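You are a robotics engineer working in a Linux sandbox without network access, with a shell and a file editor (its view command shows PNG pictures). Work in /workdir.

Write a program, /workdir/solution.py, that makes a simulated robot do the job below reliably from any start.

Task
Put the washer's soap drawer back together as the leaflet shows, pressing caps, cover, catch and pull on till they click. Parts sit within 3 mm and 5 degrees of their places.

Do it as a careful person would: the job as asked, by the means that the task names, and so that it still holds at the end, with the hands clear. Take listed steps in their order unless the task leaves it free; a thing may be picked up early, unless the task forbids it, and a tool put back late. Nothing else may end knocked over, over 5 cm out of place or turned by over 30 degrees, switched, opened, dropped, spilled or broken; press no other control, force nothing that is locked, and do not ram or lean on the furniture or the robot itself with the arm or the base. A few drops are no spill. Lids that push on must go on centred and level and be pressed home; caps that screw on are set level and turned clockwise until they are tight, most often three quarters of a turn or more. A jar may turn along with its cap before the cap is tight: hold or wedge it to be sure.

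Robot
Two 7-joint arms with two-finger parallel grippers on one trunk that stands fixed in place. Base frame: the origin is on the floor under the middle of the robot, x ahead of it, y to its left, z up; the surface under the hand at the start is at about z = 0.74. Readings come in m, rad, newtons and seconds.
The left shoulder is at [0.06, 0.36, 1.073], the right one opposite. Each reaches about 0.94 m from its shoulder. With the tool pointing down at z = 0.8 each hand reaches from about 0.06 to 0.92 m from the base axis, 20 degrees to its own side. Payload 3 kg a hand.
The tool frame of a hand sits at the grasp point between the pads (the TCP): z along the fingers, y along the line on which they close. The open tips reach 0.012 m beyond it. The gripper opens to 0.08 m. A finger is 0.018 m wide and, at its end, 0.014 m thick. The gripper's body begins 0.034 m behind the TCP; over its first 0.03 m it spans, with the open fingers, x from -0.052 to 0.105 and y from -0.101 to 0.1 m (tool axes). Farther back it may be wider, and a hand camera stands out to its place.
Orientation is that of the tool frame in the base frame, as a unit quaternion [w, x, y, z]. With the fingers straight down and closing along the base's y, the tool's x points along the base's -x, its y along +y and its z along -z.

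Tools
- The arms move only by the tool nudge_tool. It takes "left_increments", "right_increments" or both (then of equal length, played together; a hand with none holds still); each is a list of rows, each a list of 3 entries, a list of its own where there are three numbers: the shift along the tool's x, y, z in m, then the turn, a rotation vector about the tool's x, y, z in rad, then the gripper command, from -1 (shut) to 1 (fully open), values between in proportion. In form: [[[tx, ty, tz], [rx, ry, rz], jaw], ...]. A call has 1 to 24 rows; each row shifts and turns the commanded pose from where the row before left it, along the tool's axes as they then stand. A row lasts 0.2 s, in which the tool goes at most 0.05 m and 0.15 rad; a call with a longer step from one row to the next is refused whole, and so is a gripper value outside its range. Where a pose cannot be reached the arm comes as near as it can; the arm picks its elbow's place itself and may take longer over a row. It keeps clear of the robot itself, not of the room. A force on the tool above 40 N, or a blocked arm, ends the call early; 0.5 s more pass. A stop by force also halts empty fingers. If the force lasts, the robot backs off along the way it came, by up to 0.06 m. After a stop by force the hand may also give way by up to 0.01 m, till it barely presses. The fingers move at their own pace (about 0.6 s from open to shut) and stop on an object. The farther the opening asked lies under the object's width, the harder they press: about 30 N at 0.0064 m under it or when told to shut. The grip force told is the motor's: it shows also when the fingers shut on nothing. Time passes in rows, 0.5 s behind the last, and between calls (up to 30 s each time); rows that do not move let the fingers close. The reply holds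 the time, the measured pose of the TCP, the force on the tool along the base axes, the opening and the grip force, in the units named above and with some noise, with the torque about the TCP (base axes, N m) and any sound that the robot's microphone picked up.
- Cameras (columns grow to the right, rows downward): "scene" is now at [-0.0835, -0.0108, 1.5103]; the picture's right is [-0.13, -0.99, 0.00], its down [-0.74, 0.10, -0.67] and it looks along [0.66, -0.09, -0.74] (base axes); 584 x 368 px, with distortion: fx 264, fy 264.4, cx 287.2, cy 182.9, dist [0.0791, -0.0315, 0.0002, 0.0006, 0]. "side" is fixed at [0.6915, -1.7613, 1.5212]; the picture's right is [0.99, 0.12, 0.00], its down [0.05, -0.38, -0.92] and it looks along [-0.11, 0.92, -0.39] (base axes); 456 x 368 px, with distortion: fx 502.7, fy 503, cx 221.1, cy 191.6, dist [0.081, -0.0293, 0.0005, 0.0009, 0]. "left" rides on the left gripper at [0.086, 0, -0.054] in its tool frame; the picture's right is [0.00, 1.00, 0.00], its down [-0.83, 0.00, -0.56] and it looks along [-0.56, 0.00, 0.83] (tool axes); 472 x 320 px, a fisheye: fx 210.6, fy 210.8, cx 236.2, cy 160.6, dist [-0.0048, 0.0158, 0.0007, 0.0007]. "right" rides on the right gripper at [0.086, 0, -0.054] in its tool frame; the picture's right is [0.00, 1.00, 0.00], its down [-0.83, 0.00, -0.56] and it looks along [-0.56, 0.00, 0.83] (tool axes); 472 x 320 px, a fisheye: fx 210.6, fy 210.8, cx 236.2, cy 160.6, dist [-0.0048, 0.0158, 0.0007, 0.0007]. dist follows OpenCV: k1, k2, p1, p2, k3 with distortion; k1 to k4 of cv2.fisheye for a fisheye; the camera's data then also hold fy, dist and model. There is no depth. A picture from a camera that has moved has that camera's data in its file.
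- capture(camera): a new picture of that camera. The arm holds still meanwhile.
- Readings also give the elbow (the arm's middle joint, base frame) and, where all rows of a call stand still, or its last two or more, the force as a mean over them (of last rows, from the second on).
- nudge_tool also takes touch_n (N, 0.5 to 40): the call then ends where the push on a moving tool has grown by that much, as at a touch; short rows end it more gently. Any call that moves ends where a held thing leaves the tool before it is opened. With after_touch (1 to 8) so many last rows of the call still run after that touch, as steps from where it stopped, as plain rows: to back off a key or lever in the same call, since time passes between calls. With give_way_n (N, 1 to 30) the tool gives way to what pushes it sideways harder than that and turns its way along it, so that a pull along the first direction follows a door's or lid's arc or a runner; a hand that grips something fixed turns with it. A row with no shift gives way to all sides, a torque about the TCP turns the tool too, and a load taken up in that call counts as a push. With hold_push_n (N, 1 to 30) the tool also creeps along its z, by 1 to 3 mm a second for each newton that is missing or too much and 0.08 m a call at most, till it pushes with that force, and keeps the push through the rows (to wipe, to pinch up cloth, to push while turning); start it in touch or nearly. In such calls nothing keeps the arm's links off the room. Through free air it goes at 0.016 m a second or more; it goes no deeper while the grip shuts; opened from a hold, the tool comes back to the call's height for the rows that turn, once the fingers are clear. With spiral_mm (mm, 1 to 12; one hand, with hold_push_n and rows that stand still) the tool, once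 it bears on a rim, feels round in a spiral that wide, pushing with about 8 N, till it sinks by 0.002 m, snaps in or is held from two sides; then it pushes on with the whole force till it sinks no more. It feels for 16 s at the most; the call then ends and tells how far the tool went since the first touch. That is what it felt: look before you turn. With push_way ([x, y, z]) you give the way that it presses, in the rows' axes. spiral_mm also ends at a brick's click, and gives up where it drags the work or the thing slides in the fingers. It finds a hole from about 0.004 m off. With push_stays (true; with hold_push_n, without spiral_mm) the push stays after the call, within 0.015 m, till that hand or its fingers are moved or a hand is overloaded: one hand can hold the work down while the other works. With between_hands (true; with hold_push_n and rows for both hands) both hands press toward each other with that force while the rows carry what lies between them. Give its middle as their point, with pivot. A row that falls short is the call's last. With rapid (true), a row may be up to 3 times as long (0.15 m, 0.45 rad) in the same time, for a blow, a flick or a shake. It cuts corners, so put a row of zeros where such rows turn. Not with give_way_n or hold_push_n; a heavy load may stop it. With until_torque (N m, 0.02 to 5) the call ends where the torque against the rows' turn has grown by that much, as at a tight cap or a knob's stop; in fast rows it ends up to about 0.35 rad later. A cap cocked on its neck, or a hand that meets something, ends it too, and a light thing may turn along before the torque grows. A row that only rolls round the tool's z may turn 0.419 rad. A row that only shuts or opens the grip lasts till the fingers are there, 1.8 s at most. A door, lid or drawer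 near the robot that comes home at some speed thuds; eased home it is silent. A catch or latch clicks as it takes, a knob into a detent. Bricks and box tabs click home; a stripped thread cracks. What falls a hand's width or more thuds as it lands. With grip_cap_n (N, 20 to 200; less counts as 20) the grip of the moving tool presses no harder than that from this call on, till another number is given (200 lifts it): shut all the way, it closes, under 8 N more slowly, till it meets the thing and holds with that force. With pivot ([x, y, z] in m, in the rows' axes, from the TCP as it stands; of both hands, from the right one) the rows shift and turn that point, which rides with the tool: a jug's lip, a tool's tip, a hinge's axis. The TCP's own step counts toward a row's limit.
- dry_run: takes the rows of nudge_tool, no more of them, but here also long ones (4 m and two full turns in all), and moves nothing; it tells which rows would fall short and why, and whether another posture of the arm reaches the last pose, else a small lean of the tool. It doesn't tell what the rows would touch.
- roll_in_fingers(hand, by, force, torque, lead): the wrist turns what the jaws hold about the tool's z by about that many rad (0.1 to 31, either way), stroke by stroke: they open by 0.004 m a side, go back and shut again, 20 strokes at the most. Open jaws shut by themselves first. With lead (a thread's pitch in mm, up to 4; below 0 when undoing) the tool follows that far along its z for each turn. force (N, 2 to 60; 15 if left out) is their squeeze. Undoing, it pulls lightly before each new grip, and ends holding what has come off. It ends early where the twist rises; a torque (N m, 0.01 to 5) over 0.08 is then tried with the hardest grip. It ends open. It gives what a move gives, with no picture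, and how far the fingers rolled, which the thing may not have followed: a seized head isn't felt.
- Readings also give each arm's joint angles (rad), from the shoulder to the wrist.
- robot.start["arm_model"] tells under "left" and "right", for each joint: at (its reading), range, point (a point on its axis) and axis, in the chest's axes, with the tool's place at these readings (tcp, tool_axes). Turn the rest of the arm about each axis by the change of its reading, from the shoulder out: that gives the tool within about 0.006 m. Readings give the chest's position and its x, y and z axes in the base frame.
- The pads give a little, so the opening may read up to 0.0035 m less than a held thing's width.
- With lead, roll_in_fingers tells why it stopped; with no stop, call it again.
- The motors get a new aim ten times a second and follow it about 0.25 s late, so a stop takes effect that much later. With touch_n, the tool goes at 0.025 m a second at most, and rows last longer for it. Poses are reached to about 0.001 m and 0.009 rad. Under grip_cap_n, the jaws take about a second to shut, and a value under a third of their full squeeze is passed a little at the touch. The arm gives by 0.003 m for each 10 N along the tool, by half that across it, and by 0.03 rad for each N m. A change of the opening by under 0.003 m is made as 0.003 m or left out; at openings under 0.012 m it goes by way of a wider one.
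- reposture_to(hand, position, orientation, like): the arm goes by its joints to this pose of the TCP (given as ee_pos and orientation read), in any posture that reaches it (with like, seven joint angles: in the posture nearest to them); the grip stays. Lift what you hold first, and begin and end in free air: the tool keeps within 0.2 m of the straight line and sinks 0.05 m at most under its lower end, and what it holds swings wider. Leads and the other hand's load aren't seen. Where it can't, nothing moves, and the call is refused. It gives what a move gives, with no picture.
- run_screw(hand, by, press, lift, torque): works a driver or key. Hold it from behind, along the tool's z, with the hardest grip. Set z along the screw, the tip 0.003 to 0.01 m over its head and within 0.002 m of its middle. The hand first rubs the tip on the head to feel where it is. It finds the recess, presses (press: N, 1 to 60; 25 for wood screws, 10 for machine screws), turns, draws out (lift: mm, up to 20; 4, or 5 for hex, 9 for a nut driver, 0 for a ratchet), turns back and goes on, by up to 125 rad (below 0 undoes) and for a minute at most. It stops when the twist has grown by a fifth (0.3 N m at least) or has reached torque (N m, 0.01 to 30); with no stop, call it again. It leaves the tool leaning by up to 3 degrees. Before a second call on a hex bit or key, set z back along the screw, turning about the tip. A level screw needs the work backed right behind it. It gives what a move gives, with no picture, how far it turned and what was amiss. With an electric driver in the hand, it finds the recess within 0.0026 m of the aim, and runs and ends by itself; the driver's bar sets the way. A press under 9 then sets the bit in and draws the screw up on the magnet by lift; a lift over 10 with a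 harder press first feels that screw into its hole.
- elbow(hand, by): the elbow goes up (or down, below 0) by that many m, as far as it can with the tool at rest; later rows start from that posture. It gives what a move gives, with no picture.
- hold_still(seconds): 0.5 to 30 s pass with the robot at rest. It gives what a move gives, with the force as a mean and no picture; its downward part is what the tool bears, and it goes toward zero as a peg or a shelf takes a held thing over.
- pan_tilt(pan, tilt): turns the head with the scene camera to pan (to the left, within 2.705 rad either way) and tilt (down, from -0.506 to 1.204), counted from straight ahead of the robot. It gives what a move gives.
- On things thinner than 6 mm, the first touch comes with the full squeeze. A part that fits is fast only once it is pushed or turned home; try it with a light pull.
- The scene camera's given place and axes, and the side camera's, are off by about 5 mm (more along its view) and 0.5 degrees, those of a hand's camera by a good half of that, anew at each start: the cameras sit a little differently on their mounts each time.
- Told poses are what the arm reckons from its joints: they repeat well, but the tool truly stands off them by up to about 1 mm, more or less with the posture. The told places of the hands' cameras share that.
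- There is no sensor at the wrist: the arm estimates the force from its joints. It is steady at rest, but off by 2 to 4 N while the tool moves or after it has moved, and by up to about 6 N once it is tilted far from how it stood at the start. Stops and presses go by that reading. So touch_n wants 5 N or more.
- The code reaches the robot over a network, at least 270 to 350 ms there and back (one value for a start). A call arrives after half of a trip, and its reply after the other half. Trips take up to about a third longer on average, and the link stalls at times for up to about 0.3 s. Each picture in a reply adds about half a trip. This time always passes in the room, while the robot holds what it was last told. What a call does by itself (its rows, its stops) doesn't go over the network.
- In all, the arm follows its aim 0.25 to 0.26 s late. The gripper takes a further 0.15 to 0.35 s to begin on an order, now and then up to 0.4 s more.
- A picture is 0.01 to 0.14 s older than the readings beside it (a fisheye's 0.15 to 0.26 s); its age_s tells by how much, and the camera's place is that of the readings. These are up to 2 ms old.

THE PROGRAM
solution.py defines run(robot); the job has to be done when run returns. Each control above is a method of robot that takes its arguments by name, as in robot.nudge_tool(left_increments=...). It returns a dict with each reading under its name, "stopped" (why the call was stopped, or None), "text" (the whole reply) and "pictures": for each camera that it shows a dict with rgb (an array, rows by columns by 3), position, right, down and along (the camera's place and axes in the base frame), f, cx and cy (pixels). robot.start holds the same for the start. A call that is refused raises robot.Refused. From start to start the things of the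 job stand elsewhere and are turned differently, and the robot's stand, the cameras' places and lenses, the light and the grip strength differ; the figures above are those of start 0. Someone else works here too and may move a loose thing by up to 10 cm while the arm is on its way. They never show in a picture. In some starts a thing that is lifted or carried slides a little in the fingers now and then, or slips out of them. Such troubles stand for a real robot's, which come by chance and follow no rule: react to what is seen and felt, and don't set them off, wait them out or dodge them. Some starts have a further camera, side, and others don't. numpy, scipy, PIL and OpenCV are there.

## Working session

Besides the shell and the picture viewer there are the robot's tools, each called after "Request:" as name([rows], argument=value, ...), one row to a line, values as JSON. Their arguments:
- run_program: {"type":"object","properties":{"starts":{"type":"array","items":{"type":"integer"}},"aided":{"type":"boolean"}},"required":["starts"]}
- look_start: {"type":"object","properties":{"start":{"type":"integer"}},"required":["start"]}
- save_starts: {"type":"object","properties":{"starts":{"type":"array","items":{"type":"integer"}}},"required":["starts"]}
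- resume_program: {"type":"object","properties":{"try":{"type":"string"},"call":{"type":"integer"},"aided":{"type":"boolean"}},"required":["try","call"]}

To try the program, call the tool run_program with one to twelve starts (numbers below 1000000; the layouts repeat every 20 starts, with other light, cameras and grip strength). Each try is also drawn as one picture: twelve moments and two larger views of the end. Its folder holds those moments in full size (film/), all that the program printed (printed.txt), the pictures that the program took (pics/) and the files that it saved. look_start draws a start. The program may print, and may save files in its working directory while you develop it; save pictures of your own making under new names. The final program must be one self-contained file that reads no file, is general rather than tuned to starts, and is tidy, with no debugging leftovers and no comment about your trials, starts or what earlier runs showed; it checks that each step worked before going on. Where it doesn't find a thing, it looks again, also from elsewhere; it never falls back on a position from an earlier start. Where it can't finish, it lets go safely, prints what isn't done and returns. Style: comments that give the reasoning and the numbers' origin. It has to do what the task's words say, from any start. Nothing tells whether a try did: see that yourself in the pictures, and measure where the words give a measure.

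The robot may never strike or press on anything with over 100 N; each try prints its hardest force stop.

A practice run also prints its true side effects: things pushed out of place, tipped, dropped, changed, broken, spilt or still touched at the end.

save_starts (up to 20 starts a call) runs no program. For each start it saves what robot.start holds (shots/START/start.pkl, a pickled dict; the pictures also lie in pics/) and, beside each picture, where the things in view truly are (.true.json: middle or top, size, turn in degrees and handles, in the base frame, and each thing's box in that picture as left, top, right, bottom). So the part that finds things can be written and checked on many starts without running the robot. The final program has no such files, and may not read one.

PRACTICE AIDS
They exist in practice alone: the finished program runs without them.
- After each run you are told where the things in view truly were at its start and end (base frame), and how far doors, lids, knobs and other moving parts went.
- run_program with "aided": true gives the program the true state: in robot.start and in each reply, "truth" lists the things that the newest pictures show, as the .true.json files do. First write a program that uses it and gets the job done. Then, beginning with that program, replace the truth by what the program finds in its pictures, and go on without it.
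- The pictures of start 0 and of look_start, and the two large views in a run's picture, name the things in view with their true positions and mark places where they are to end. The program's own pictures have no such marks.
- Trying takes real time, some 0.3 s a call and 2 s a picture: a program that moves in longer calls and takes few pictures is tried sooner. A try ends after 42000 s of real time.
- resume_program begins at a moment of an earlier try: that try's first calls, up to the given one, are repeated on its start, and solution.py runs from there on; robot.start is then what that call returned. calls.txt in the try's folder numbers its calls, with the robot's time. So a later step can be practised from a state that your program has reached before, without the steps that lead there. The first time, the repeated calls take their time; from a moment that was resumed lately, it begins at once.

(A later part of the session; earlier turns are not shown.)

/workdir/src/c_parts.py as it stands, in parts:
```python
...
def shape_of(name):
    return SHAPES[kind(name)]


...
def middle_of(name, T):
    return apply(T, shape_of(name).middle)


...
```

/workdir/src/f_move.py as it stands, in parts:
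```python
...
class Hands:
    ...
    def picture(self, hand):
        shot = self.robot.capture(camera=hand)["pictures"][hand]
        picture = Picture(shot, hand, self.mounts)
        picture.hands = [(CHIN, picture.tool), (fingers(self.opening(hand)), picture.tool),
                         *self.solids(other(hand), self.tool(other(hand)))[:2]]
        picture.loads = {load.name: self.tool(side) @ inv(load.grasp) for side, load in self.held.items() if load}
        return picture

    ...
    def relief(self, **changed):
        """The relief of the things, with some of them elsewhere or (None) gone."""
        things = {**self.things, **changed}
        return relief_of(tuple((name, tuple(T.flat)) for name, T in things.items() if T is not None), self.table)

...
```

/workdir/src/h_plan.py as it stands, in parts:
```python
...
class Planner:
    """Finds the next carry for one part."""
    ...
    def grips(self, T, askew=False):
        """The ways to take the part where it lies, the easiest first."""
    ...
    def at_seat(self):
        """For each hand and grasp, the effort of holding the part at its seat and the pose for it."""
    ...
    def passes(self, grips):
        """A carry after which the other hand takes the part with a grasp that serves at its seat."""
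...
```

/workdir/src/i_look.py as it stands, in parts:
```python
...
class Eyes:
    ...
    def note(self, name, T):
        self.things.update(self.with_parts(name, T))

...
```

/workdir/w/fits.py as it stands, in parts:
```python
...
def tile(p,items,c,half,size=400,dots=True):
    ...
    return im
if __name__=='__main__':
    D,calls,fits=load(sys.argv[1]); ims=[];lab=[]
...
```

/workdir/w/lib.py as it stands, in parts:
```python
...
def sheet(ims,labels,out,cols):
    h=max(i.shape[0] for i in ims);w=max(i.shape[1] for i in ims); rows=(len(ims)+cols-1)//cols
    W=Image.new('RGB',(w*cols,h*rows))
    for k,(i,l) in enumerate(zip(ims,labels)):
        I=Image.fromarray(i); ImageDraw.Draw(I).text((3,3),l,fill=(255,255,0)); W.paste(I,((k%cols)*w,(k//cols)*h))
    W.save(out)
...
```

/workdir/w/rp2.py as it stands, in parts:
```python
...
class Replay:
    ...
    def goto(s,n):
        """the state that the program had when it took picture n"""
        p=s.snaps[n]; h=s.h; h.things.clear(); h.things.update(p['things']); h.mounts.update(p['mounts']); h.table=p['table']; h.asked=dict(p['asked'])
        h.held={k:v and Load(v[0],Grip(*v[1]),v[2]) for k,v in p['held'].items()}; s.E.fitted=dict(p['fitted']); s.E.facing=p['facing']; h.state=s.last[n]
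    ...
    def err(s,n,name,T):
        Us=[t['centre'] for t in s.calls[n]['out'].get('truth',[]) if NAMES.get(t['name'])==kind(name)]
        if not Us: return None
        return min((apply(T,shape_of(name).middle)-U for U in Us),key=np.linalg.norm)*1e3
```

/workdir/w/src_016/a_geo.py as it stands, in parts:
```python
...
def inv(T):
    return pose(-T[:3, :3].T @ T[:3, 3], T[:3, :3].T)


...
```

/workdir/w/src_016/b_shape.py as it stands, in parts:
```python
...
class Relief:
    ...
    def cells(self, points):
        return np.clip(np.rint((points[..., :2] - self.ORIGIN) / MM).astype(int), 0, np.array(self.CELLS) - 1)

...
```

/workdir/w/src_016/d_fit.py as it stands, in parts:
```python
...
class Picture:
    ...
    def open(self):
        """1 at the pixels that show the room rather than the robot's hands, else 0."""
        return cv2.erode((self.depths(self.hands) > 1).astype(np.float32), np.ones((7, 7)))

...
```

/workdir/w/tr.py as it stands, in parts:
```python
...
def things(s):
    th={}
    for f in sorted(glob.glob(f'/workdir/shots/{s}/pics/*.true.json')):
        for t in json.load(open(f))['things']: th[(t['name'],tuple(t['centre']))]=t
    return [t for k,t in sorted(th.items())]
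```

Request:
run_program(starts=[160,163,165,168,170,173,176,179], aided=true)

```text
start 160: the program ran to its end; ended at 1480 s after 869 calls; force stops 0; side effects: none; picture: runs/017_start160/film.png
truly, at the start (base frame, m): white dispenser body middle [0.556, -0.08, 0.766], turned -121.0 degrees; long grey divider middle [0.697, 0.268, 0.767], turned -153.0 degrees; short green divider middle [0.572, 0.328, 0.772], turned -25.0 degrees; orange liquid gate middle [0.522, 0.218, 0.776], turned -25.0 degrees; light blue softener insert middle [0.785, -0.341, 0.761], turned 85.0 degrees; white front panel middle [0.624, -0.593, 0.775], turned 121.0 degrees; purple siphon cap middle [0.763, -0.245, 0.749], turned 9.0 degrees; purple siphon cap middle [0.677, 0.095, 0.749], turned -158.0 degrees; light blue softener cover middle [0.441, -0.376, 0.753], turned 33.0 degrees; red release catch middle [0.746, -0.196, 0.751], turned -72.0 degrees; silver drawer pull middle [0.703, -0.335, 0.75], turned 169.0 degrees; wooden drying rack middle [0.579, 0.258, 0.751], turned -115.0 degrees; leaflet middle [0.939, -0.038, 0.873], turned -84.0 degrees
truly, at the end (base frame, m): white dispenser body middle [0.559, -0.081, 0.766], turned -120.0 degrees; long grey divider middle [0.562, -0.077, 0.767], turned 60.0 degrees; short green divider middle [0.575, -0.119, 0.772], turned -120.0 degrees; orange liquid gate middle [0.55, -0.036, 0.774], turned 61.0 degrees; white front panel middle [0.492, -0.198, 0.776], turned -120.0 degrees; purple siphon cap middle [0.551, -0.158, 0.77], turned 132.0 degrees; light blue softener cover middle [0.609, -0.055, 0.792], turned 60.0 degrees; red release catch middle [0.58, 0.018, 0.787], turned -120.0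 degrees; silver drawer pull middle [0.487, -0.207, 0.773], turned 61.0 degrees; wooden drying rack middle [0.579, 0.259, 0.751], turned -114.0 degrees

start 163: the program ran to its end; ended at 1538 s after 886 calls; force stops 0; side effects: none; picture: runs/017_start163/film.png
truly, at the start (base frame, m): white dispenser body middle [0.587, -0.049, 0.766], turned -156.0 degrees; long grey divider middle [0.576, 0.4, 0.763], turned -60.0 degrees; short green divider middle [0.7, 0.264, 0.772], turned 19.0 degrees; orange liquid gate middle [0.74, 0.151, 0.776], turned 19.0 degrees; light blue softener insert middle [0.788, -0.601, 0.761], turned 15.0 degrees; white front panel middle [0.582, -0.315, 0.775], turned -119.0 degrees; purple siphon cap middle [0.633, -0.205, 0.749], turned 123.0 degrees; purple siphon cap middle [0.802, -0.243, 0.749], turned 146.0 degrees; light blue softener cover middle [0.825, -0.456, 0.753], turned 170.0 degrees; red release catch middle [0.697, -0.326, 0.751], turned -147.0 degrees; silver drawer pull middle [0.768, -0.152, 0.75], turned -16.0 degrees; wooden drying rack middle [0.753, 0.219, 0.751], turned -71.0 degrees
truly, at the end (base frame, m): white dispenser body middle [0.588, -0.049, 0.766], turned -157.0 degrees; long grey divider middle [0.592, -0.048, 0.767], turned 23.0 degrees; short green divider middle [0.576, -0.088, 0.77], turned -157.0 degrees; orange liquid gate middle [0.607, -0.007, 0.774], turned 23.0 degrees; light blue softener insert middle [0.643, -0.059, 0.765], turned -157.0 degrees; white front panel middle [0.463, -0.102, 0.776], turned -157.0 degrees; purple siphon cap middle [0.535, -0.106, 0.77], turned 113.0 degrees; light blue softener cover middle [0.643, -0.059, 0.792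], turned -157.0 degrees; red release catch middle [0.664, 0.017, 0.787], turned 23.0 degrees; silver drawer pull middle [0.454, -0.106, 0.773], turned 23.0 degrees

start 165: the program ran to its end; ended at 1806 s after 1042 calls; force stops 0; side effects: none; picture: runs/017_start165/film.png
truly, at the start (base frame, m): white dispenser body middle [0.476, -0.057, 0.766], turned 52.0 degrees; long grey divider middle [0.784, 0.31, 0.763], turned -93.0 degrees; short green divider middle [0.63, 0.41, 0.772], turned 0.0 degrees; orange liquid gate middle [0.63, 0.29, 0.776], turned 0.0 degrees; light blue softener insert middle [0.433, -0.275, 0.761], turned -164.0 degrees; white front panel middle [0.765, -0.411, 0.775], turned -75.0 degrees; purple siphon cap middle [0.508, 0.394, 0.749], turned -133.0 degrees; purple siphon cap middle [0.664, 0.075, 0.749], turned -14.0 degrees; light blue softener cover middle [0.802, -0.289, 0.753], turned 3.0 degrees; red release catch middle [0.705, -0.01, 0.751], turned -168.0 degrees; silver drawer pull middle [0.73, -0.134, 0.75], turned 136.0 degrees; wooden drying rack middle [0.665, 0.35, 0.751], turned -90.0 degrees; leaflet middle [0.95, 0.04, 0.873], turned -94.0 degrees
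truly, at the end (base frame, m): white dispenser body middle [0.477, -0.058, 0.766], turned 52.0 degrees; long grey divider middle [0.474, -0.062, 0.767], turned -128.0 degrees; short green divider middle [0.469, -0.019, 0.77], turned 52.0 degrees; orange liquid gate middle [0.48, -0.105, 0.774], turned 52.0 degrees; light blue softener insert middle [0.421, -0.277, 0.768], turned 143.0 degrees; white front panel middle [0.561, 0.047, 0.776], turned 52.0 degrees; purple siphon cap middle [0.497, 0.016, 0.77], turned -76.0 degrees; purple siphon cap middle [0.833, 0.255, 0.749], turned -62.0 degrees; light blue softener cover middle [0.802, -0.289, 0.753], turned 3.0 degrees; red release catch middle [0.441, -0.153, 0.787], turned 51.0 degrees; silver drawer pull middle [0.568, 0.055, 0.773], turned -128.0 degrees; wooden drying rack middle [0.665, 0.35, 0.751], turned -90.0 degrees

start 168: the program ran to its end; ended at 1963 s after 1152 calls; force stops 0; side effects: sd lid on the floor; picture: runs/017_start168/film.png
truly, at the start (base frame, m): white dispenser body middle [0.551, 0.006, 0.766], turned -5.0 degrees; long grey divider middle [0.762, 0.231, 0.763], turned 98.0 degrees; short green divider middle [0.553, 0.33, 0.772], turned 31.0 degrees; orange liquid gate middle [0.614, 0.227, 0.776], turned 31.0 degrees; light blue softener insert middle [0.449, -0.366, 0.761], turned -54.0 degrees; white front panel middle [0.783, -0.537, 0.775], turned -119.0 degrees; purple siphon cap middle [0.485, -0.104, 0.749], turned 41.0 degrees; purple siphon cap middle [0.717, -0.034, 0.749], turned -80.0 degrees; light blue softener cover middle [0.681, -0.341, 0.753], turned 133.0 degrees; red release catch middle [0.67, -0.1, 0.751], turned 87.0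 degrees; silver drawer pull middle [0.641, -0.215, 0.75], turned -44.0 degrees; wooden drying rack middle [0.613, 0.297, 0.751], turned -59.0 degrees
truly, at the end (base frame, m): white dispenser body middle [0.554, 0.006, 0.766], turned -5.0 degrees; long grey divider middle [0.55, 0.005, 0.767], turned -5.0 degrees; short green divider middle [0.583, 0.033, 0.77], turned -4.0 degrees; orange liquid gate middle [0.517, -0.022, 0.774], turned -6.0 degrees; light blue softener insert middle [0.51, 0.04, 0.765], turned -5.0 degrees; white front panel middle [0.688, -0.006, 0.776], turned -5.0 degrees; purple siphon cap middle [0.482, 0.042, 0.769], turned 65.0 degrees; purple siphon cap middle [0.627, 0.03, 0.77], turned -105.0 degrees; light blue softener cover middle [0.983, 0.731, 0.013], turned -2.0 degrees; red release catch middle [0.455, -0.016, 0.787], turned -6.0 degrees; silver drawer pull middle [0.698, -0.007, 0.773], turned -5.0 degrees; wooden drying rack middle [0.613, 0.297, 0.751], turned -59.0 degrees

start 170: the program ran to its end; ended at 2578 s after 1453 calls; force stops 0; side effects: none; picture: runs/017_start170/film.png
truly, at the start (base frame, m): white dispenser body middle [0.494, 0.137, 0.766], turned -76.0 degrees; long grey divider middle [0.753, 0.421, 0.768], turned -142.0 degrees; short green divider middle [0.638, 0.423, 0.772], turned -1.0 degrees; orange liquid gate middle [0.637, 0.303, 0.776], turned -1.0 degrees; light blue softener insert middle [0.55, -0.453, 0.761], turned -57.0 degrees; white front panel middle [0.515, -0.178, 0.775], turned 20.0 degrees; purple siphon cap middle [0.799, 0.178, 0.749], turned -171.0 degrees; purple siphon cap middle [0.802, 0.22, 0.749], turned 83.0 degrees; light blue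 softener cover middle [0.769, -0.301, 0.753], turned -150.0 degrees; red release catch middle [0.623, -0.033, 0.751], turned -124.0 degrees; silver drawer pull middle [0.657, 0.185, 0.75], turned -63.0 degrees; wooden drying rack middle [0.673, 0.363, 0.751], turned -91.0 degrees
truly, at the end (base frame, m): white dispenser body middle [0.484, 0.137, 0.766], turned -73.0 degrees; long grey divider middle [0.484, 0.14, 0.767], turned 107.0 degrees; short green divider middle [0.586, 0.193, 0.742], turned 75.0 degrees; orange liquid gate middle [0.445, 0.16, 0.774], turned 106.0 degrees; light blue softener insert middle [0.5, 0.191, 0.765], turned -73.0 degrees; white front panel middle [0.523, 0.007, 0.776], turned -73.0 degrees; purple siphon cap middle [0.534, 0.078, 0.77], turned 152.0 degrees; light blue softener cover middle [0.5, 0.191, 0.792], turned -73.0 degrees; red release catch middle [0.526, 0.1, 0.758], turned -55.0 degrees; silver drawer pull middle [0.526, -0.002, 0.773], turned 107.0 degrees; wooden drying rack middle [0.671, 0.363, 0.751], turned -91.0 degrees

start 173: the program ran to its end; ended at 1219 s after 729 calls; force stops 0; side effects: none; picture: runs/017_start173/film.png
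truly, at the start (base frame, m): white dispenser body middle [0.52, -0.105, 0.766], turned -93.0 degrees; long grey divider middle [0.714, 0.291, 0.769], turned -93.0 degrees; short green divider middle [0.647, 0.355, 0.772], turned -3.0 degrees; orange liquid gate middle [0.641, 0.234, 0.776], turned -3.0 degrees; light blue softener insert middle [0.494, -0.336, 0.761], turned 104.0 degrees; white front panel middle [0.685, -0.551, 0.775], turned -152.0 degrees; purple siphon cap middle [0.517, 0.139, 0.749], turned 111.0 degrees; purple siphon cap middle [0.724, 0.143, 0.749], turned 109.0 degrees; light blue softener cover middle [0.649, -0.295, 0.753], turned 14.0 degrees; red release catch middle [0.666, -0.166, 0.751], turned 68.0 degrees; silver drawer pull middle [0.717, 0.041, 0.75], turned 117.0 degrees; wooden drying rack middle [0.679, 0.293, 0.751], turned -93.0 degrees; leaflet middle [0.939, -0.032, 0.873], turned -86.0 degrees
truly, at the end (base frame, m): white dispenser body middle [0.522, -0.106, 0.766], turned -94.0 degrees; long grey divider middle [0.522, -0.102, 0.767], turned 86.0 degrees; short green divider middle [0.551, -0.134, 0.77], turned -94.0 degrees; orange liquid gate middle [0.494, -0.07, 0.774], turned -94.0 degrees; light blue softener insert middle [0.556, -0.062, 0.765], turned -94.0 degrees; white front panel middle [0.513, -0.241, 0.776], turned -94.0 degrees; purple siphon cap middle [0.548, -0.179, 0.77], turned -102.0 degrees; light blue softener cover middle [0.556, -0.062, 0.792], turned 86.0 degrees; red release catch middle [0.498, -0.008, 0.787], turned -94.0 degrees; silver drawer pull middle [0.513, -0.251, 0.773], turned -94.0 degrees

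start 176: the program ran to its end; ended at 2127 s after 1184 calls; force stops 0; side effects: sd catch on the floor; sd panel is still touched; picture: runs/017_start176/film.png
truly, at the start (base frame, m): white dispenser body middle [0.504, -0.137, 0.766], turned -126.0 degrees; long grey divider middle [0.757, 0.127, 0.769], turned -121.0 degrees; short green divider middle [0.728, 0.214, 0.772], turned -31.0 degrees; orange liquid gate middle [0.666, 0.111, 0.776], turned -31.0 degrees; light blue softener insert middle [0.487, -0.355, 0.761], turned 144.0 degrees; white front panel middle [0.772, -0.644, 0.775], turned 49.0 degrees; purple siphon cap middle [0.686, -0.091, 0.749], turned 32.0 degrees; purple siphon cap middle [0.69, -0.252, 0.749], turned 106.0 degrees; light blue softener cover middle [0.667, -0.433, 0.753], turned -121.0 degrees; red release catch middle [0.542, 0.105, 0.751], turned 177.0 degrees; silver drawer pull middle [0.746, -0.28, 0.75], turned -175.0 degrees
truly, at the end (base frame, m): white dispenser body middle [0.503, -0.137, 0.766], turned -126.0 degrees; long grey divider middle [0.506, -0.133, 0.767], turned 54.0 degrees; short green divider middle [0.514, -0.176, 0.77], turned 54.0 degrees; orange liquid gate middle [0.499, -0.09, 0.774], turned 54.0 degrees; light blue softener insert middle [0.555, -0.117, 0.765], turned -126.0 degrees; white front panel middle [0.519, 0.001, 0.96], turned 16.0 degrees; purple siphon cap middle [0.487, -0.212, 0.77], turned 163.0 degrees; purple siphon cap middle [0.491, -0.031, 0.749], turned -33.0 degrees; light blue softener cover middle [0.555, -0.117, 0.792], turned -126.0 degrees; silver drawer pull middle [0.746, -0.28, 0.75], turned -175.0 degrees; wooden drying rack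 middle [0.727, 0.145, 0.751], turned -121.0 degrees
The left hand could not be put away.
The right hand could not be put away.
The left hand could not be put away.
The right hand could not be put away.
The left hand could not be put away.
The right hand could not be put away.

start 179: the program ran to its end; ended at 2000 s after 1157 calls; force stops 0; side effects: none; picture: runs/017_start179/film.png
truly, at the start (base frame, m): white dispenser body middle [0.52, 0.016, 0.766], turned 50.0 degrees; long grey divider middle [0.723, 0.469, 0.763], turned -39.0 degrees; short green divider middle [0.508, 0.358, 0.772], turned 3.0 degrees; orange liquid gate middle [0.514, 0.238, 0.776], turned 3.0 degrees; light blue softener insert middle [0.602, -0.308, 0.761], turned 109.0 degrees; white front panel middle [0.64, -0.438, 0.775], turned -87.0 degrees; purple siphon cap middle [0.763, 0.084, 0.749], turned -117.0 degrees; purple siphon cap middle [0.787, -0.113, 0.749], turned 37.0 degrees; light blue softener cover middle [0.732, -0.3, 0.753], turned 61.0 degrees; red release catch middle [0.775, -0.177, 0.751], turned -95.0 degrees; silver drawer pull middle [0.752, 0.145, 0.75], turned 88.0 degrees; wooden drying rack middle [0.546, 0.3, 0.751], turned -87.0 degrees
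truly, at the end (base frame, m): white dispenser body middle [0.52, 0.019, 0.766], turned 50.0 degrees; long grey divider middle [0.518, 0.015, 0.767], turned -130.0 degrees; short green divider middle [0.512, 0.058, 0.77], turned 50.0 degrees; orange liquid gate middle [0.532, 0.097, 0.769], turned -27.0 degrees; light blue softener insert middle [0.466, 0.003, 0.765], turned 50.0 degrees; white front panel middle [0.607, 0.123, 0.776], turned 50.0 degrees; purple siphon cap middle [0.763, 0.084, 0.749], turned -117.0 degrees; purple siphon cap middle [0.448, -0.018, 0.769], turned 23.0 degrees; light blue softener cover middle [0.466, 0.003, 0.792], turned 50.0 degrees; red release catch middle [0.482, -0.075, 0.787], turned -131.0 degrees; silver drawer pull middle [0.614, 0.13, 0.773], turned 50.0 degrees; wooden drying rack middle [0.547, 0.3, 0.751], turned -87.0 degrees
```

```bash
cd /workdir && python3 w/sum.py 017 2600 | sed 's/accept<_acc</ /; s/miss< //' | cut -c1-330
```

```text
160 divider@71 
   DROP@73 divider 229 
   !!75 the part slipped out of the fingers in play<jaws<_drop_follow<travel; divider@93 -0 | green@136 
   DROP@138 green 171 
   !!140 the part slipped out of the fingers in play<jaws<_drop_follow<travel; green@164 5 press 2 press 1 press 0 green@247 5 press 1 press 0 press 0 [312] FAILED green t=559 gate@357 0 | 
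   !!397 the insert has been moved in pick<_go_on; insert@444 -0 | cap1:table@487 -0 cap1@514 19 1 *snap | -0 cap2:table@564 -0 cap2@592 19 1 *snap | cover@643 3 *snap | catch@687 2 *snap | panel@731 -0 | pull@777 
   DROP@779 pull 21 
   !!781 the part slipped out of the fingers in play<jaws<_drop_follow<travel; pull:pass@806 pull@822 press *snap 1 | end 869 1705 memory 271
163 divider@69 
   DROP@71 divider 193 
   !!73 the part slipped out of the fingers in play<jaws<_drop_follow<travel; 
   !!91 the part slipped out of the fingers in play<line<lift<pick; divider@110 | green@153 
   DROP@155 green 233 
   !!157 the part slipped out of the fingers in play<jaws<_drop_follow<travel; hunt@170:0.77 green@188 1 | gate@232 0 | insert@277 0 | cap1:table@320 1 -1 cap1:table@349 -1 cap1@375 
   DROP@377 cap1 136 *thud 
   !!379 the part slipped out of the fingers in play<jaws<_drop_follow<travel; cap1@397 2 *snap | cap2:table@443 1 -1 cap2:table@471 -2 cap2@496 
   !!498 the part slipped out of the fingers in play<follow<_drop_follow<travel; cap2:table@517 1 cap2:table@543 -1 -0 cap2:table@569 -2 cap2@594 1 *snap | cover@637 
   DROP@639 cover 0 
   !!641 the part slipped out of the fingers in play<jaws<_drop_follow<travel; hunt@654:0.41 press -0 *snap hunt@677:0.44 | catch@696 *thud 
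   !!698 the part slipped out of the fingers in play<follow<_drop_follow<travel; catch@722 2 *snap | panel@763 
   DROP@765 panel 149 
   !!767 the part slipped out of the fingers in play<jaws<_drop_follow<travel; panel@788 51 51 0 | pull@843 press 1 *snap | end 886 1752 memory 268
165 divider@69 
   DROP@71 divider 211 
   !!73 the part slipped out of the fingers in play<jaws<_drop_follow<travel; 0 divider:pass@100 
   !!103 no clear way in follow<_drop_follow<hand_over; divider:pass@132 
   !!135 no clear way in follow<_drop_follow<hand_over; divider:table@165 -1 divider:pass@193 divider@209 -0 | green@254 0 | gate@297 43 44 0 | insert@350 
   DROP@352 insert 159 
   !!354 the part slipped out of the fingers in play<jaws<_drop_follow<travel; 
   !!367 no grasp within reach in next_carry<_go_on; 
   !!401 no grasp within reach in next_carry<_go_on; 
   !!435 no grasp within reach in next_carry<_go_on; 
   !!469 no grasp within reach in next_carry<_go_on; 
   !!504 no grasp within reach in next_carry<_go_on; 
   !!538 no grasp within reach in next_carry<_go_on; 
   !!573 no grasp within reach in next_carry<_go_on; 
   !!607 no grasp within reach in next_carry<_go_on; [607] FAILED insert t=1327 cap2:table@654 2 cap2@683 1 *snap | catch@757 1 *snap | panel@802 50 50 50 -0 | pull@857 
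   DROP@859 pull 147 
   !!861 the part slipped out of the fingers in play<jaws<_drop_follow<travel; pull:pass@881 pull@898 
   !!898 no clear way in follow<_drop_follow<travel<align; pull@927 
   !!933 something is in the way in approach<align<insert; pull:table@963 -0 pull@994 press -0 *snap | end 1042 2269 memory 271
168 divider@69 
   !!71 the part slipped out of the fingers in play<follow<_drop_follow<travel; hunt@84:0.79 divider@95 -0 | green@139 0 | gate@182 -0 | insert@228 -0 | cap1:table@273 -1 cap1@298 19 3 *snap | cap2:table@344 1 cap2:table@370 1 cap2@395 2 *snap | cover@438 
   DROP@440 cover 181 
   !!442 the part slipped out of the fingers in play<jaws<_drop_follow<travel; cover:pass@468 
   !!481 the other hand missed the part in hand_over<_go_on; cover:pass@511 
   !!525 the other hand missed the part in hand_over<_go_on; cover:table@555 [560] SHORT ['left hand out of reach, approached as far as the arm can: row 3 (row 3: joint 1 at its end (1 is [561] SHORT ['left hand out of reach, approached as far as the arm can: row 1 (row 1: joint 1 at its end (1 is 
   !!561 the hand fell short of its goal in follow<_drop_follow<travel<put_down; *thud 
   !!579 the part slipped out of the fingers in play<follow<_drop_follow<park; *thud LOST:cover hunt@619:0.04 
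   !!619 the cover is not where it was in inspect; LOST:cover hunt@659:0.03 
   !!659 the cover is not where it was in inspect; LOST:cover hunt@700:0.23 
   !!700 the cover is not where it was in inspect; LOST:cover hunt@742:0.05 
   !!742 the cover is not where it was in inspect; [742] FAILED cover t=1476 LOST:cover catch@790 
   DROP@792 catch 111 
   !!794 the part slipped out of the fingers in play<jaws<_drop_follow<travel; hunt@808:0.80 catch:table@826 0 catch@851 2 *snap | panel@894 *thud 
   !!896 the part slipped out of the fingers in play<follow<_drop_follow<travel; panel:pass@921 
   !!925 no clear way in follow<_drop_follow<hand_over; LOST:cover panel:pass@954 
   !!957 no clear way in follow<_drop_follow<hand_over; LOST:cover panel:table@986 2 panel:pass@1014 
   !!1017 no clear way in follow<_drop_follow<hand_over; LOST:cover panel:pass@1044 panel@1061 50 -0 | pull@1106 press 0 *snap | end 1152 2413 memory 272
170 divider@70 dry:meet dry:meet dry:meet dry:meet -0 | green@114 
   DROP@116 green 160 
   !!118 the part slipped out of the fingers in play<jaws<_drop_follow<travel; 
   !!131 no grasp within reach in next_carry<_go_on; 
   !!164 no grasp within reach in next_carry<_go_on; 
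   !!199 no grasp within reach in next_carry<_go_on; 
   !!233 no grasp within reach in next_carry<_go_on; 
   !!267 no grasp within reach in next_carry<_go_on; 
   !!302 no grasp within reach in next_carry<_go_on; 
   !!337 no grasp within reach in next_carry<_go_on; 
   !!371 no grasp within reach in next_carry<_go_on; [371] FAILED green t=635 gate@419 
   DROP@421 gate 8 
   !!423 the part slipped out of the fingers in play<jaws<_drop_follow<travel; hunt@437:0.75 gate@451 43 43 44 0 | insert@509 0 | cap1:table@554 4 cap1:table@584 1 cap1:table@613 0 cap1@638 1 *snap | cap2:table@682 3 cap2:table@707 1 cap2@733 19 1 *snap | cover@781 1 *snap | catch@823 
   DROP@825 catch 152 *thud 
   !!827 the part slipped out of the fingers in play<jaws<_drop_follow<travel; hunt@841:0.47 hunt@854:0.51 
   !!867 the grasp missed in pick<_go_on; hunt@906:0.39 
   !!920 the grasp missed in pick<_go_on; hunt@959:0.48 
   !!973 the grasp missed in pick<_go_on; hunt@1013:0.52 
   !!1027 the grasp missed in pick<_go_on; hunt@1066:0.46 
   !!1077 the grasp missed in pick<_go_on; hunt@1118:0.44 
   !!1129 the grasp missed in pick<_go_on; hunt@1170:0.31 
   !!1184 the grasp missed in pick<_go_on; hunt@1224:0.51 
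   !!1235 the grasp missed in pick<_go_on; [1235] FAILED catch t=2483 panel@1283 50 51 51 -0 | 
   !!1332 the pull has been moved in pick<_go_on; pull@1379 
   DROP@1381 pull 214 
   !!1383 the part slipped out of the fingers in play<jaws<_drop_follow<travel; pull@1402 press *snap 2 | end 1453 2880 memory 279
173 divider@70 | green@111 0 | gate@154 | insert@200 
   DROP@202 insert 117 
   !!204 the part slipped out of the fingers in play<jaws<_drop_follow<travel; insert@224 -0 | cap1:table@264 -0 cap1@289 
   DROP@291 cap1 193 *thud 
   !!293 the part slipped out of the fingers in play<jaws<_drop_follow<travel; cap1@311 19 19 21 19 20 2 *snap | cap2:table@387 -0 -1 cap2:table@413 -1 cap2@439 
   DROP@441 cap2 221 
   !!443 the part slipped out of the fingers in play<jaws<_drop_follow<travel; cap2@461 2 *snap | cover@505 1 *snap | catch@549 
   DROP@551 catch 189 *thud 
   !!553 the part slipped out of the fingers in play<jaws<_drop_follow<travel; catch@573 1 *snap | panel@616 
   DROP@618 panel 123 
   !!620 the part slipped out of the fingers in play<jaws<_drop_follow<travel; panel@638 0 | pull@683 press 1 *snap | end 729 1347 memory 268
176 
   !!50 the views of the body do not agree in calibrate<survey<look_round; divider@120 -0 | green@161 0 | gate@205 
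   DROP@207 gate 129 
   !!209 the part slipped out of the fingers in play<jaws<_drop_follow<travel; gate@227 0 | insert@273 
   DROP@275 insert 218 
   !!277 the part slipped out of the fingers in play<jaws<_drop_follow<travel; insert@295 0 | cap1:table@335 -0 cap1:table@363 -0 -1 cap1:table@390 -2 cap1@416 
   DROP@418 cap1 100 
   !!420 the part slipped out of the fingers in play<jaws<_drop_follow<travel; 
   !!433 no grasp within reach in next_carry<_go_on; 
   !!465 no grasp within reach in next_carry<_go_on; 
   !!499 no grasp within reach in next_carry<_go_on; 
   !!533 no grasp within reach in next_carry<_go_on; 
   !!568 no grasp within reach in next_carry<_go_on; [568] FAILED cap1 t=969 cap2:table@615 -0 -2 cap2:table@641 
   !!643 the part slipped out of the fingers in play<follow<_drop_follow<travel; cap2@667 1 *snap | cover@711 *thud 
   !!713 the part slipped out of the fingers in play<follow<_drop_follow<travel; cover@737 1 *snap | 
   !!774 the catch has been moved in pick<_go_on; catch@822 
   DROP@825 catch 13 *thud *thud 
   !!827 the part slipped out of the fingers in play<jaws<_drop_follow<travel; hunt@842:0.08 
   !!842 the catch is not where it was in inspect; LOST:catch hunt@881:0.09 
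   !!881 the catch is not where it was in inspect; LOST:catch hunt@922:0.07 
   !!922 the catch is not where it was in inspect; LOST:catch hunt@963:0.13 
   !!963 the catch is not where it was in inspect; LOST:catch hunt@1004:0.12 
   !!1004 the catch is not where it was in inspect; LOST:catch hunt@1046:0.07 
   !!1046 the catch is not where it was in inspect; LOST:catch hunt@1089:0.07 
   !!1089 the catch is not where it was in inspect; [1089] FAILED catch t=2043 LOST:catch panel@1136 
   DROP@1138 panel 233 *thud 
   !!1140 the part slipped out of the fingers in play<jaws<_drop_follow<travel; hunt@1154:0.80 panel~:pass@1171 
   !!1184 no clear way in follow<_drop_follow<park<hand_over; 
   !!1184 no clear way in follow<_drop_follow<park<survey; 
   !!1184 no clear way in follow<_drop_follow<park<survey; 
   !!1184 no clear way in follow<_drop_follow<park<survey; 
   !!1184 no clear way in follow<_drop_follow<park<survey; 
   !!1184 no clear way in follow<_drop_follow<park<survey; 
   !!1184 no clear way in follow<_drop_follow<park<survey; 
   !!1184 no clear way in follow<_drop_follow<park<survey; [1184] FAILED panel
179 divider@69 | green@109 44 0 | gate@157 
   DROP@159 gate 92 
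   !!161 the part slipped out of the fingers in play<jaws<_drop_follow<travel; hunt@175:0.66 
   !!181 no grasp within reach in next_carry<_go_on; hunt@221:0.55 
   !!221 no grasp within reach in next_carry<_go_on; hunt@262:0.60 
   !!262 no grasp within reach in next_carry<_go_on; hunt@303:0.62 
   !!303 no grasp within reach in next_carry<_go_on; hunt@344:0.64 
   !!344 no grasp within reach in next_carry<_go_on; 
   !!380 no grasp within reach in next_carry<_go_on; hunt@421:0.63 
   !!421 no grasp within reach in next_carry<_go_on; hunt@463:0.61 
   !!463 no grasp within reach in next_carry<_go_on; [463] FAILED gate t=821 insert@508 
   DROP@510 insert 65 
   !!512 the part slipped out of the fingers in play<jaws<_drop_follow<travel; hunt@526:0.77 insert@539 0 | -1 cap1:table@582 -0 cap1@610 2 *snap | pull:table@651 -1 
   !!665 no grasp within reach in next_carry<_go_on; 
   !!697 no grasp within reach in next_carry<_go_on; 
   !!732 no grasp within reach in next_carry<_go_on; 
   !!768 no grasp within reach in next_carry<_go_on; 
   !!802 no grasp within reach in next_carry<_go_on; 
   !!836 no grasp within reach in next_carry<_go_on; 
   !!873 no grasp within reach in next_carry<_go_on; 
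   !!905 no grasp within reach in next_carry<_go_on; [905] FAILED cap2 t=1776 cover@950 
   !!958 the hand was stopped on its way in follow<_drop_follow<watch<align; cover@988 0 *snap | catch@1029 1 *snap | panel@1070 -0 | pull@1112 press 1 *snap | end 1157 2312 memory 264
```

```bash
cd /workdir && cat > w/t18.py <<'E'
"""top views of the believed state: RUN:n:name ..."""
exec(open('/workdir/w/rp2.py').read())
def at(run,n):
    R=Replay(run); m=max(k for k in R.snaps if k<=n); R.goto(m)
    for f in R.fits:
        if m<=f['n']<=n and len(f['items'])==1: R.E.note(*f['items'][0])
    return R
if __name__=='__main__':
    ims=[];lab=[]
    for a in sys.argv[1:]:
        run,n,name=a.split(':'); R=at(run,int(n)); T=R.h.things[name]; c=middle_of(name,T)
        H=R.h.relief().widened[0]*0.05; i,j=R.h.relief().cells(c)
        im=np.clip(H[i-150:i+150,j-150:j+150]*3+30*(H[i-150:i+150,j-150:j+150]>0),0,255).astype(np.uint8)[::-1,::-1]
        ims.append(cv2.cvtColor(cv2.resize(im,(400,400)),cv2.COLOR_GRAY2RGB)); lab.append(a)
        f=[f for f in R.fits if f['n']<=int(n) and f['items'][0][0]==name][-1]
        for pn,h,cam in f['pics'][:2]:
            p=picture(R.calls,pn,f['mounts']); p.slip=inv(p.camera)@cam
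            ims.append(tile(p,f['items'],c,0.03+0.6*shape_of(name).size)); lab.append(f'pic {pn}')
        print(a,c,'up',T[2,:3],'err',R.err(f['n'],name,T))
    sheet(ims,lab,'w/m.png',3)
E
sed -i "s/^if __name__=='__main__':/if __name__=='__main__' and 't18' in sys.argv[0]:/" w/t18.py; python3 w/t18.py 017_start165:367:insert 017_start170:131:green 017_start176:433:cap1 017_start179:181:gate
```

```text
017_start165:367:insert [ 0.42 -0.28  0.77] up [0. 1. 0.] err [-0.46  0.7  -0.4 ]
017_start170:131:green [0.58 0.19 0.75] up [-1.    0.01  0.01] err [-1.02 -0.52  3.5 ]
017_start176:433:cap1 [ 0.49 -0.03  0.75] up [-1.   -0.   -0.01] err [-1.05 -0.11 -1.14]
017_start179:181:gate [0.53 0.1  0.77] up [-0.51 -0.86  0.01] err [ 0.56 -0.78 -0.33]
```

View /workdir/w/m.png

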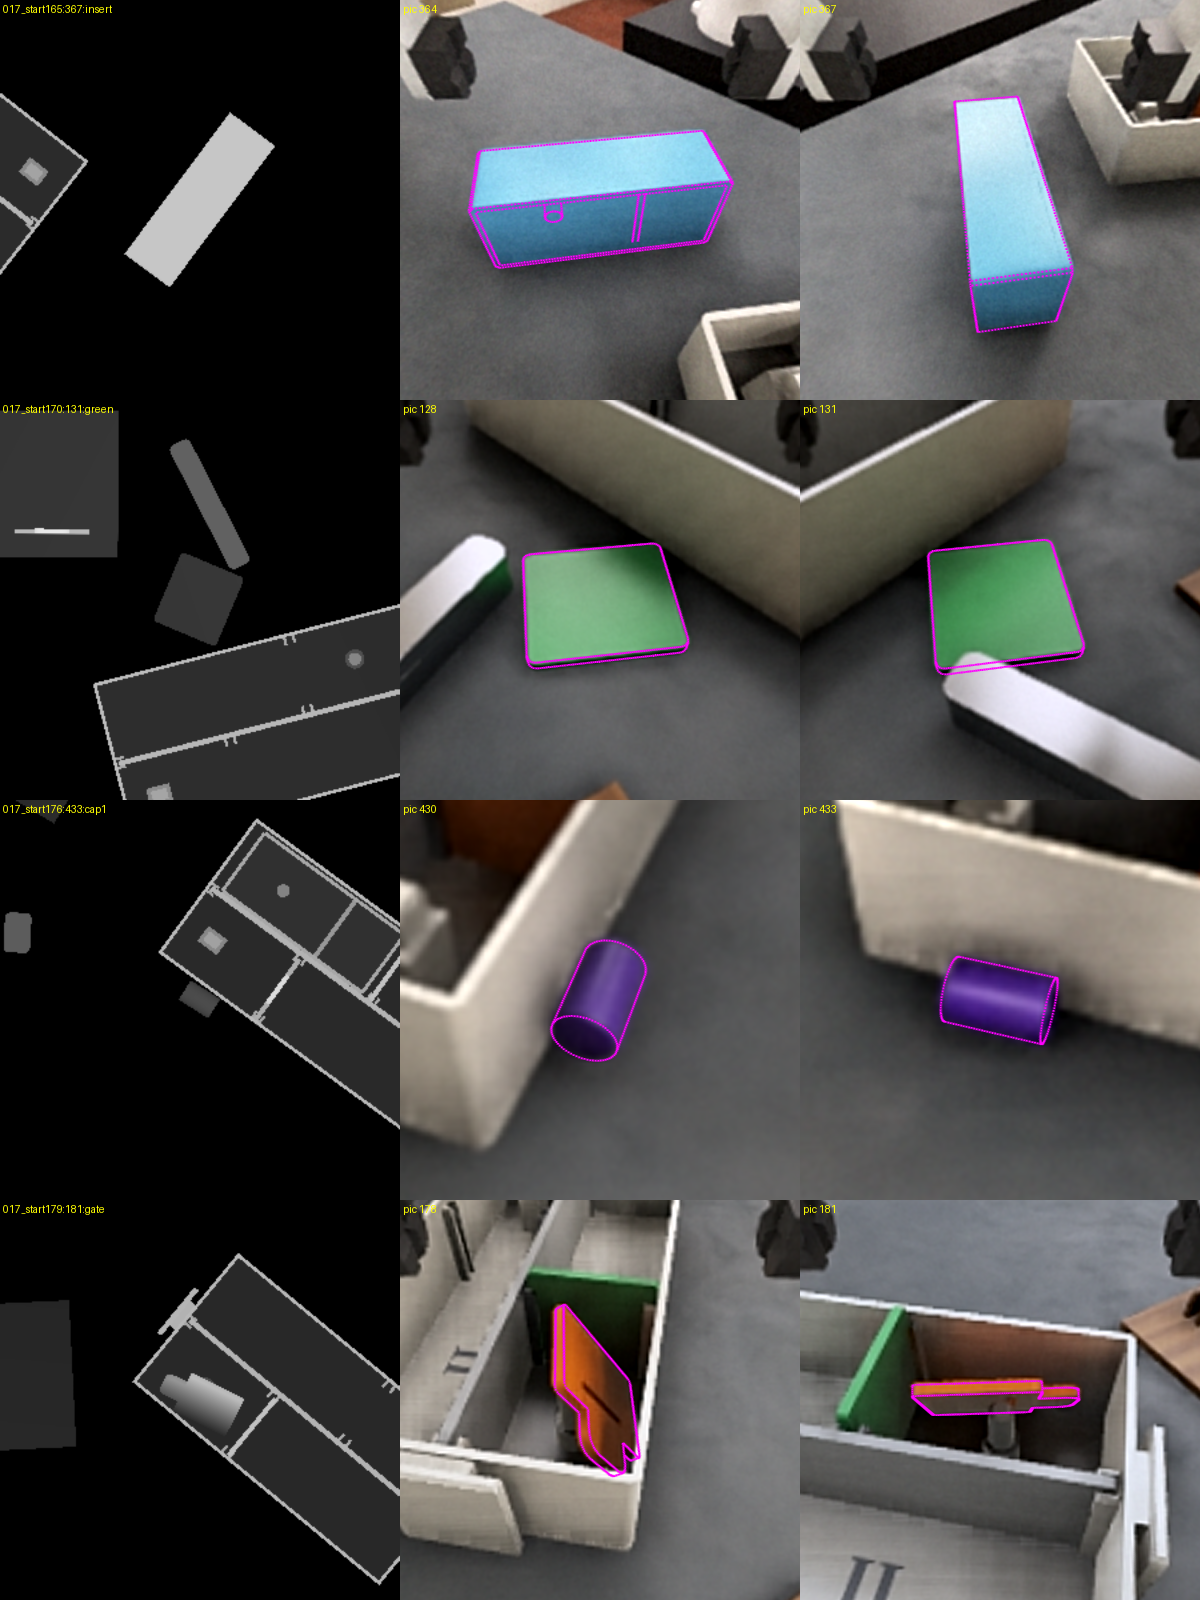

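```bash
cd /workdir && cat w/t3.py | head -60; cat > /tmp/d1.py <<'E'
exec(open('/workdir/w/t18.py').read())
R=at('017_start165',367); P=Planner(R.h,'insert'); t=time.time()
G=P.grips(R.h.things['insert']); print(len(G),time.time()-t)
for g in G[:60:4]: print(g.hand,round(g.cost,2),g.grasp[:3,3]*1e3,g.grasp[:3,2],g.width)
print({h:np.isfinite(e).sum() for h,(e,_) in P.at_seat().items()})
t=time.time(); print(P.passes(G) is not None,time.time()-t)
E
python3 /tmp/d1.py
```

```text
"""offline planner over layouts"""
exec(open('/workdir/w/lib.py').read())
import time
LAY=pickle.load(open('w/layouts.pkl','rb'))
class R: pass
def describe(c):
    lean=lambda T:round(np.arcsin(T[2,0])/DEG); g=c.grip; A=g.start@g.approach
    t=f'{g.hand[0]}{lean(A) or ""}'+(f'~{apart(g.approach,g.grasp)[1]/DEG:.0f}' if g.askew else '')
    return t+{'seat':'','table':f'>{lean(c.end@g.grasp)} ','pass':'=pass '}[c.goal]
def rested(h,n,E):
    r=max(rests(kind(n)),key=lambda r:max(r[2,:3]@(E@S)[2,:3] for S in twins(n)))
    E=max((E@S for S in twins(n)),key=lambda E:r[2,:3]@E[2,:3]); D=E@inv(r)
    return shift(*apply(E,shape_of(n).middle)[:2],h.table)@turn(z=np.arctan2(D[1,0]-D[0,1],D[0,0]+D[1,1]))@r
if __name__=='__main__':
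  for s in map(int,sys.argv[1:]):
    r=R(); r.start=pickle.load(open(f'shots/{s}/start.pkl','rb'))
    h=Hands(r); h.things.update(LAY[s]); out=[]; loose=list(SEATS)
    for n in SEATS:
        t0=time.time(); txt=''
        for it in range(5):
            try: c=next_carry(h,n,loose)
            except Trouble: txt+='FAIL'; break
            txt+=(f'[{c.name}]' if c.name!=n else '')+describe(c)
            if c.goal!='table': break
            h.things[c.name]=rested(h,c.name,c.end)
        h.things[n]=seat_of(h.things,n); loose.remove(n)
        out.append(f'{n}:{txt}({time.time()-t0:.0f}s)')
    print(s,' '.join(out),flush=True)
157 0.11349368095397949
left 3.38 [-0.  23.5 21. ] [ 0. -1.  0.] 0.042
left 3.38 [-45.   23.5  21. ] [ 0. -1.  0.] 0.042
left 3.78 [-0.  27.5 21. ] [ 0. -1.  0.] 0.042
left 3.78 [-45.   27.5  21. ] [ 0. -1.  0.] 0.042
right 4.04 [-45.   27.5  21. ] [ 0. -1.  0.] 0.042
left 4.18 [45.  31.5 21. ] [ 0. -1.  0.] 0.042
left 4.27 [ 0.91 23.38 21.  ] [-0.26 -0.97  0.  ] 0.042
left 4.27 [-44.09  23.38  21.  ] [-0.26 -0.97  0.  ] 0.042
left 4.28 [44.09 23.38 21.  ] [ 0.26 -0.97  0.  ] 0.042
left 4.32 [-0.91 23.38 21.  ] [ 0.26 -0.97  0.  ] 0.042
right 4.38 [-0.91 23.38 21.  ] [ 0.26 -0.97  0.  ] 0.042
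right 4.46 [-45.   31.5  21. ] [ 0. -1.  0.] 0.042
left 4.57 [46.94 27.24 21.  ] [-0.26 -0.97  0.  ] 0.042
left 4.58 [43.06 27.24 21.  ] [ 0.26 -0.97  0.  ] 0.042
right 4.6 [-43.06  27.24  21.  ] [-0.26 -0.97  0.  ] 0.042
{'left': np.int64(60), 'right': np.int64(48)}
False 0.8226127624511719
```

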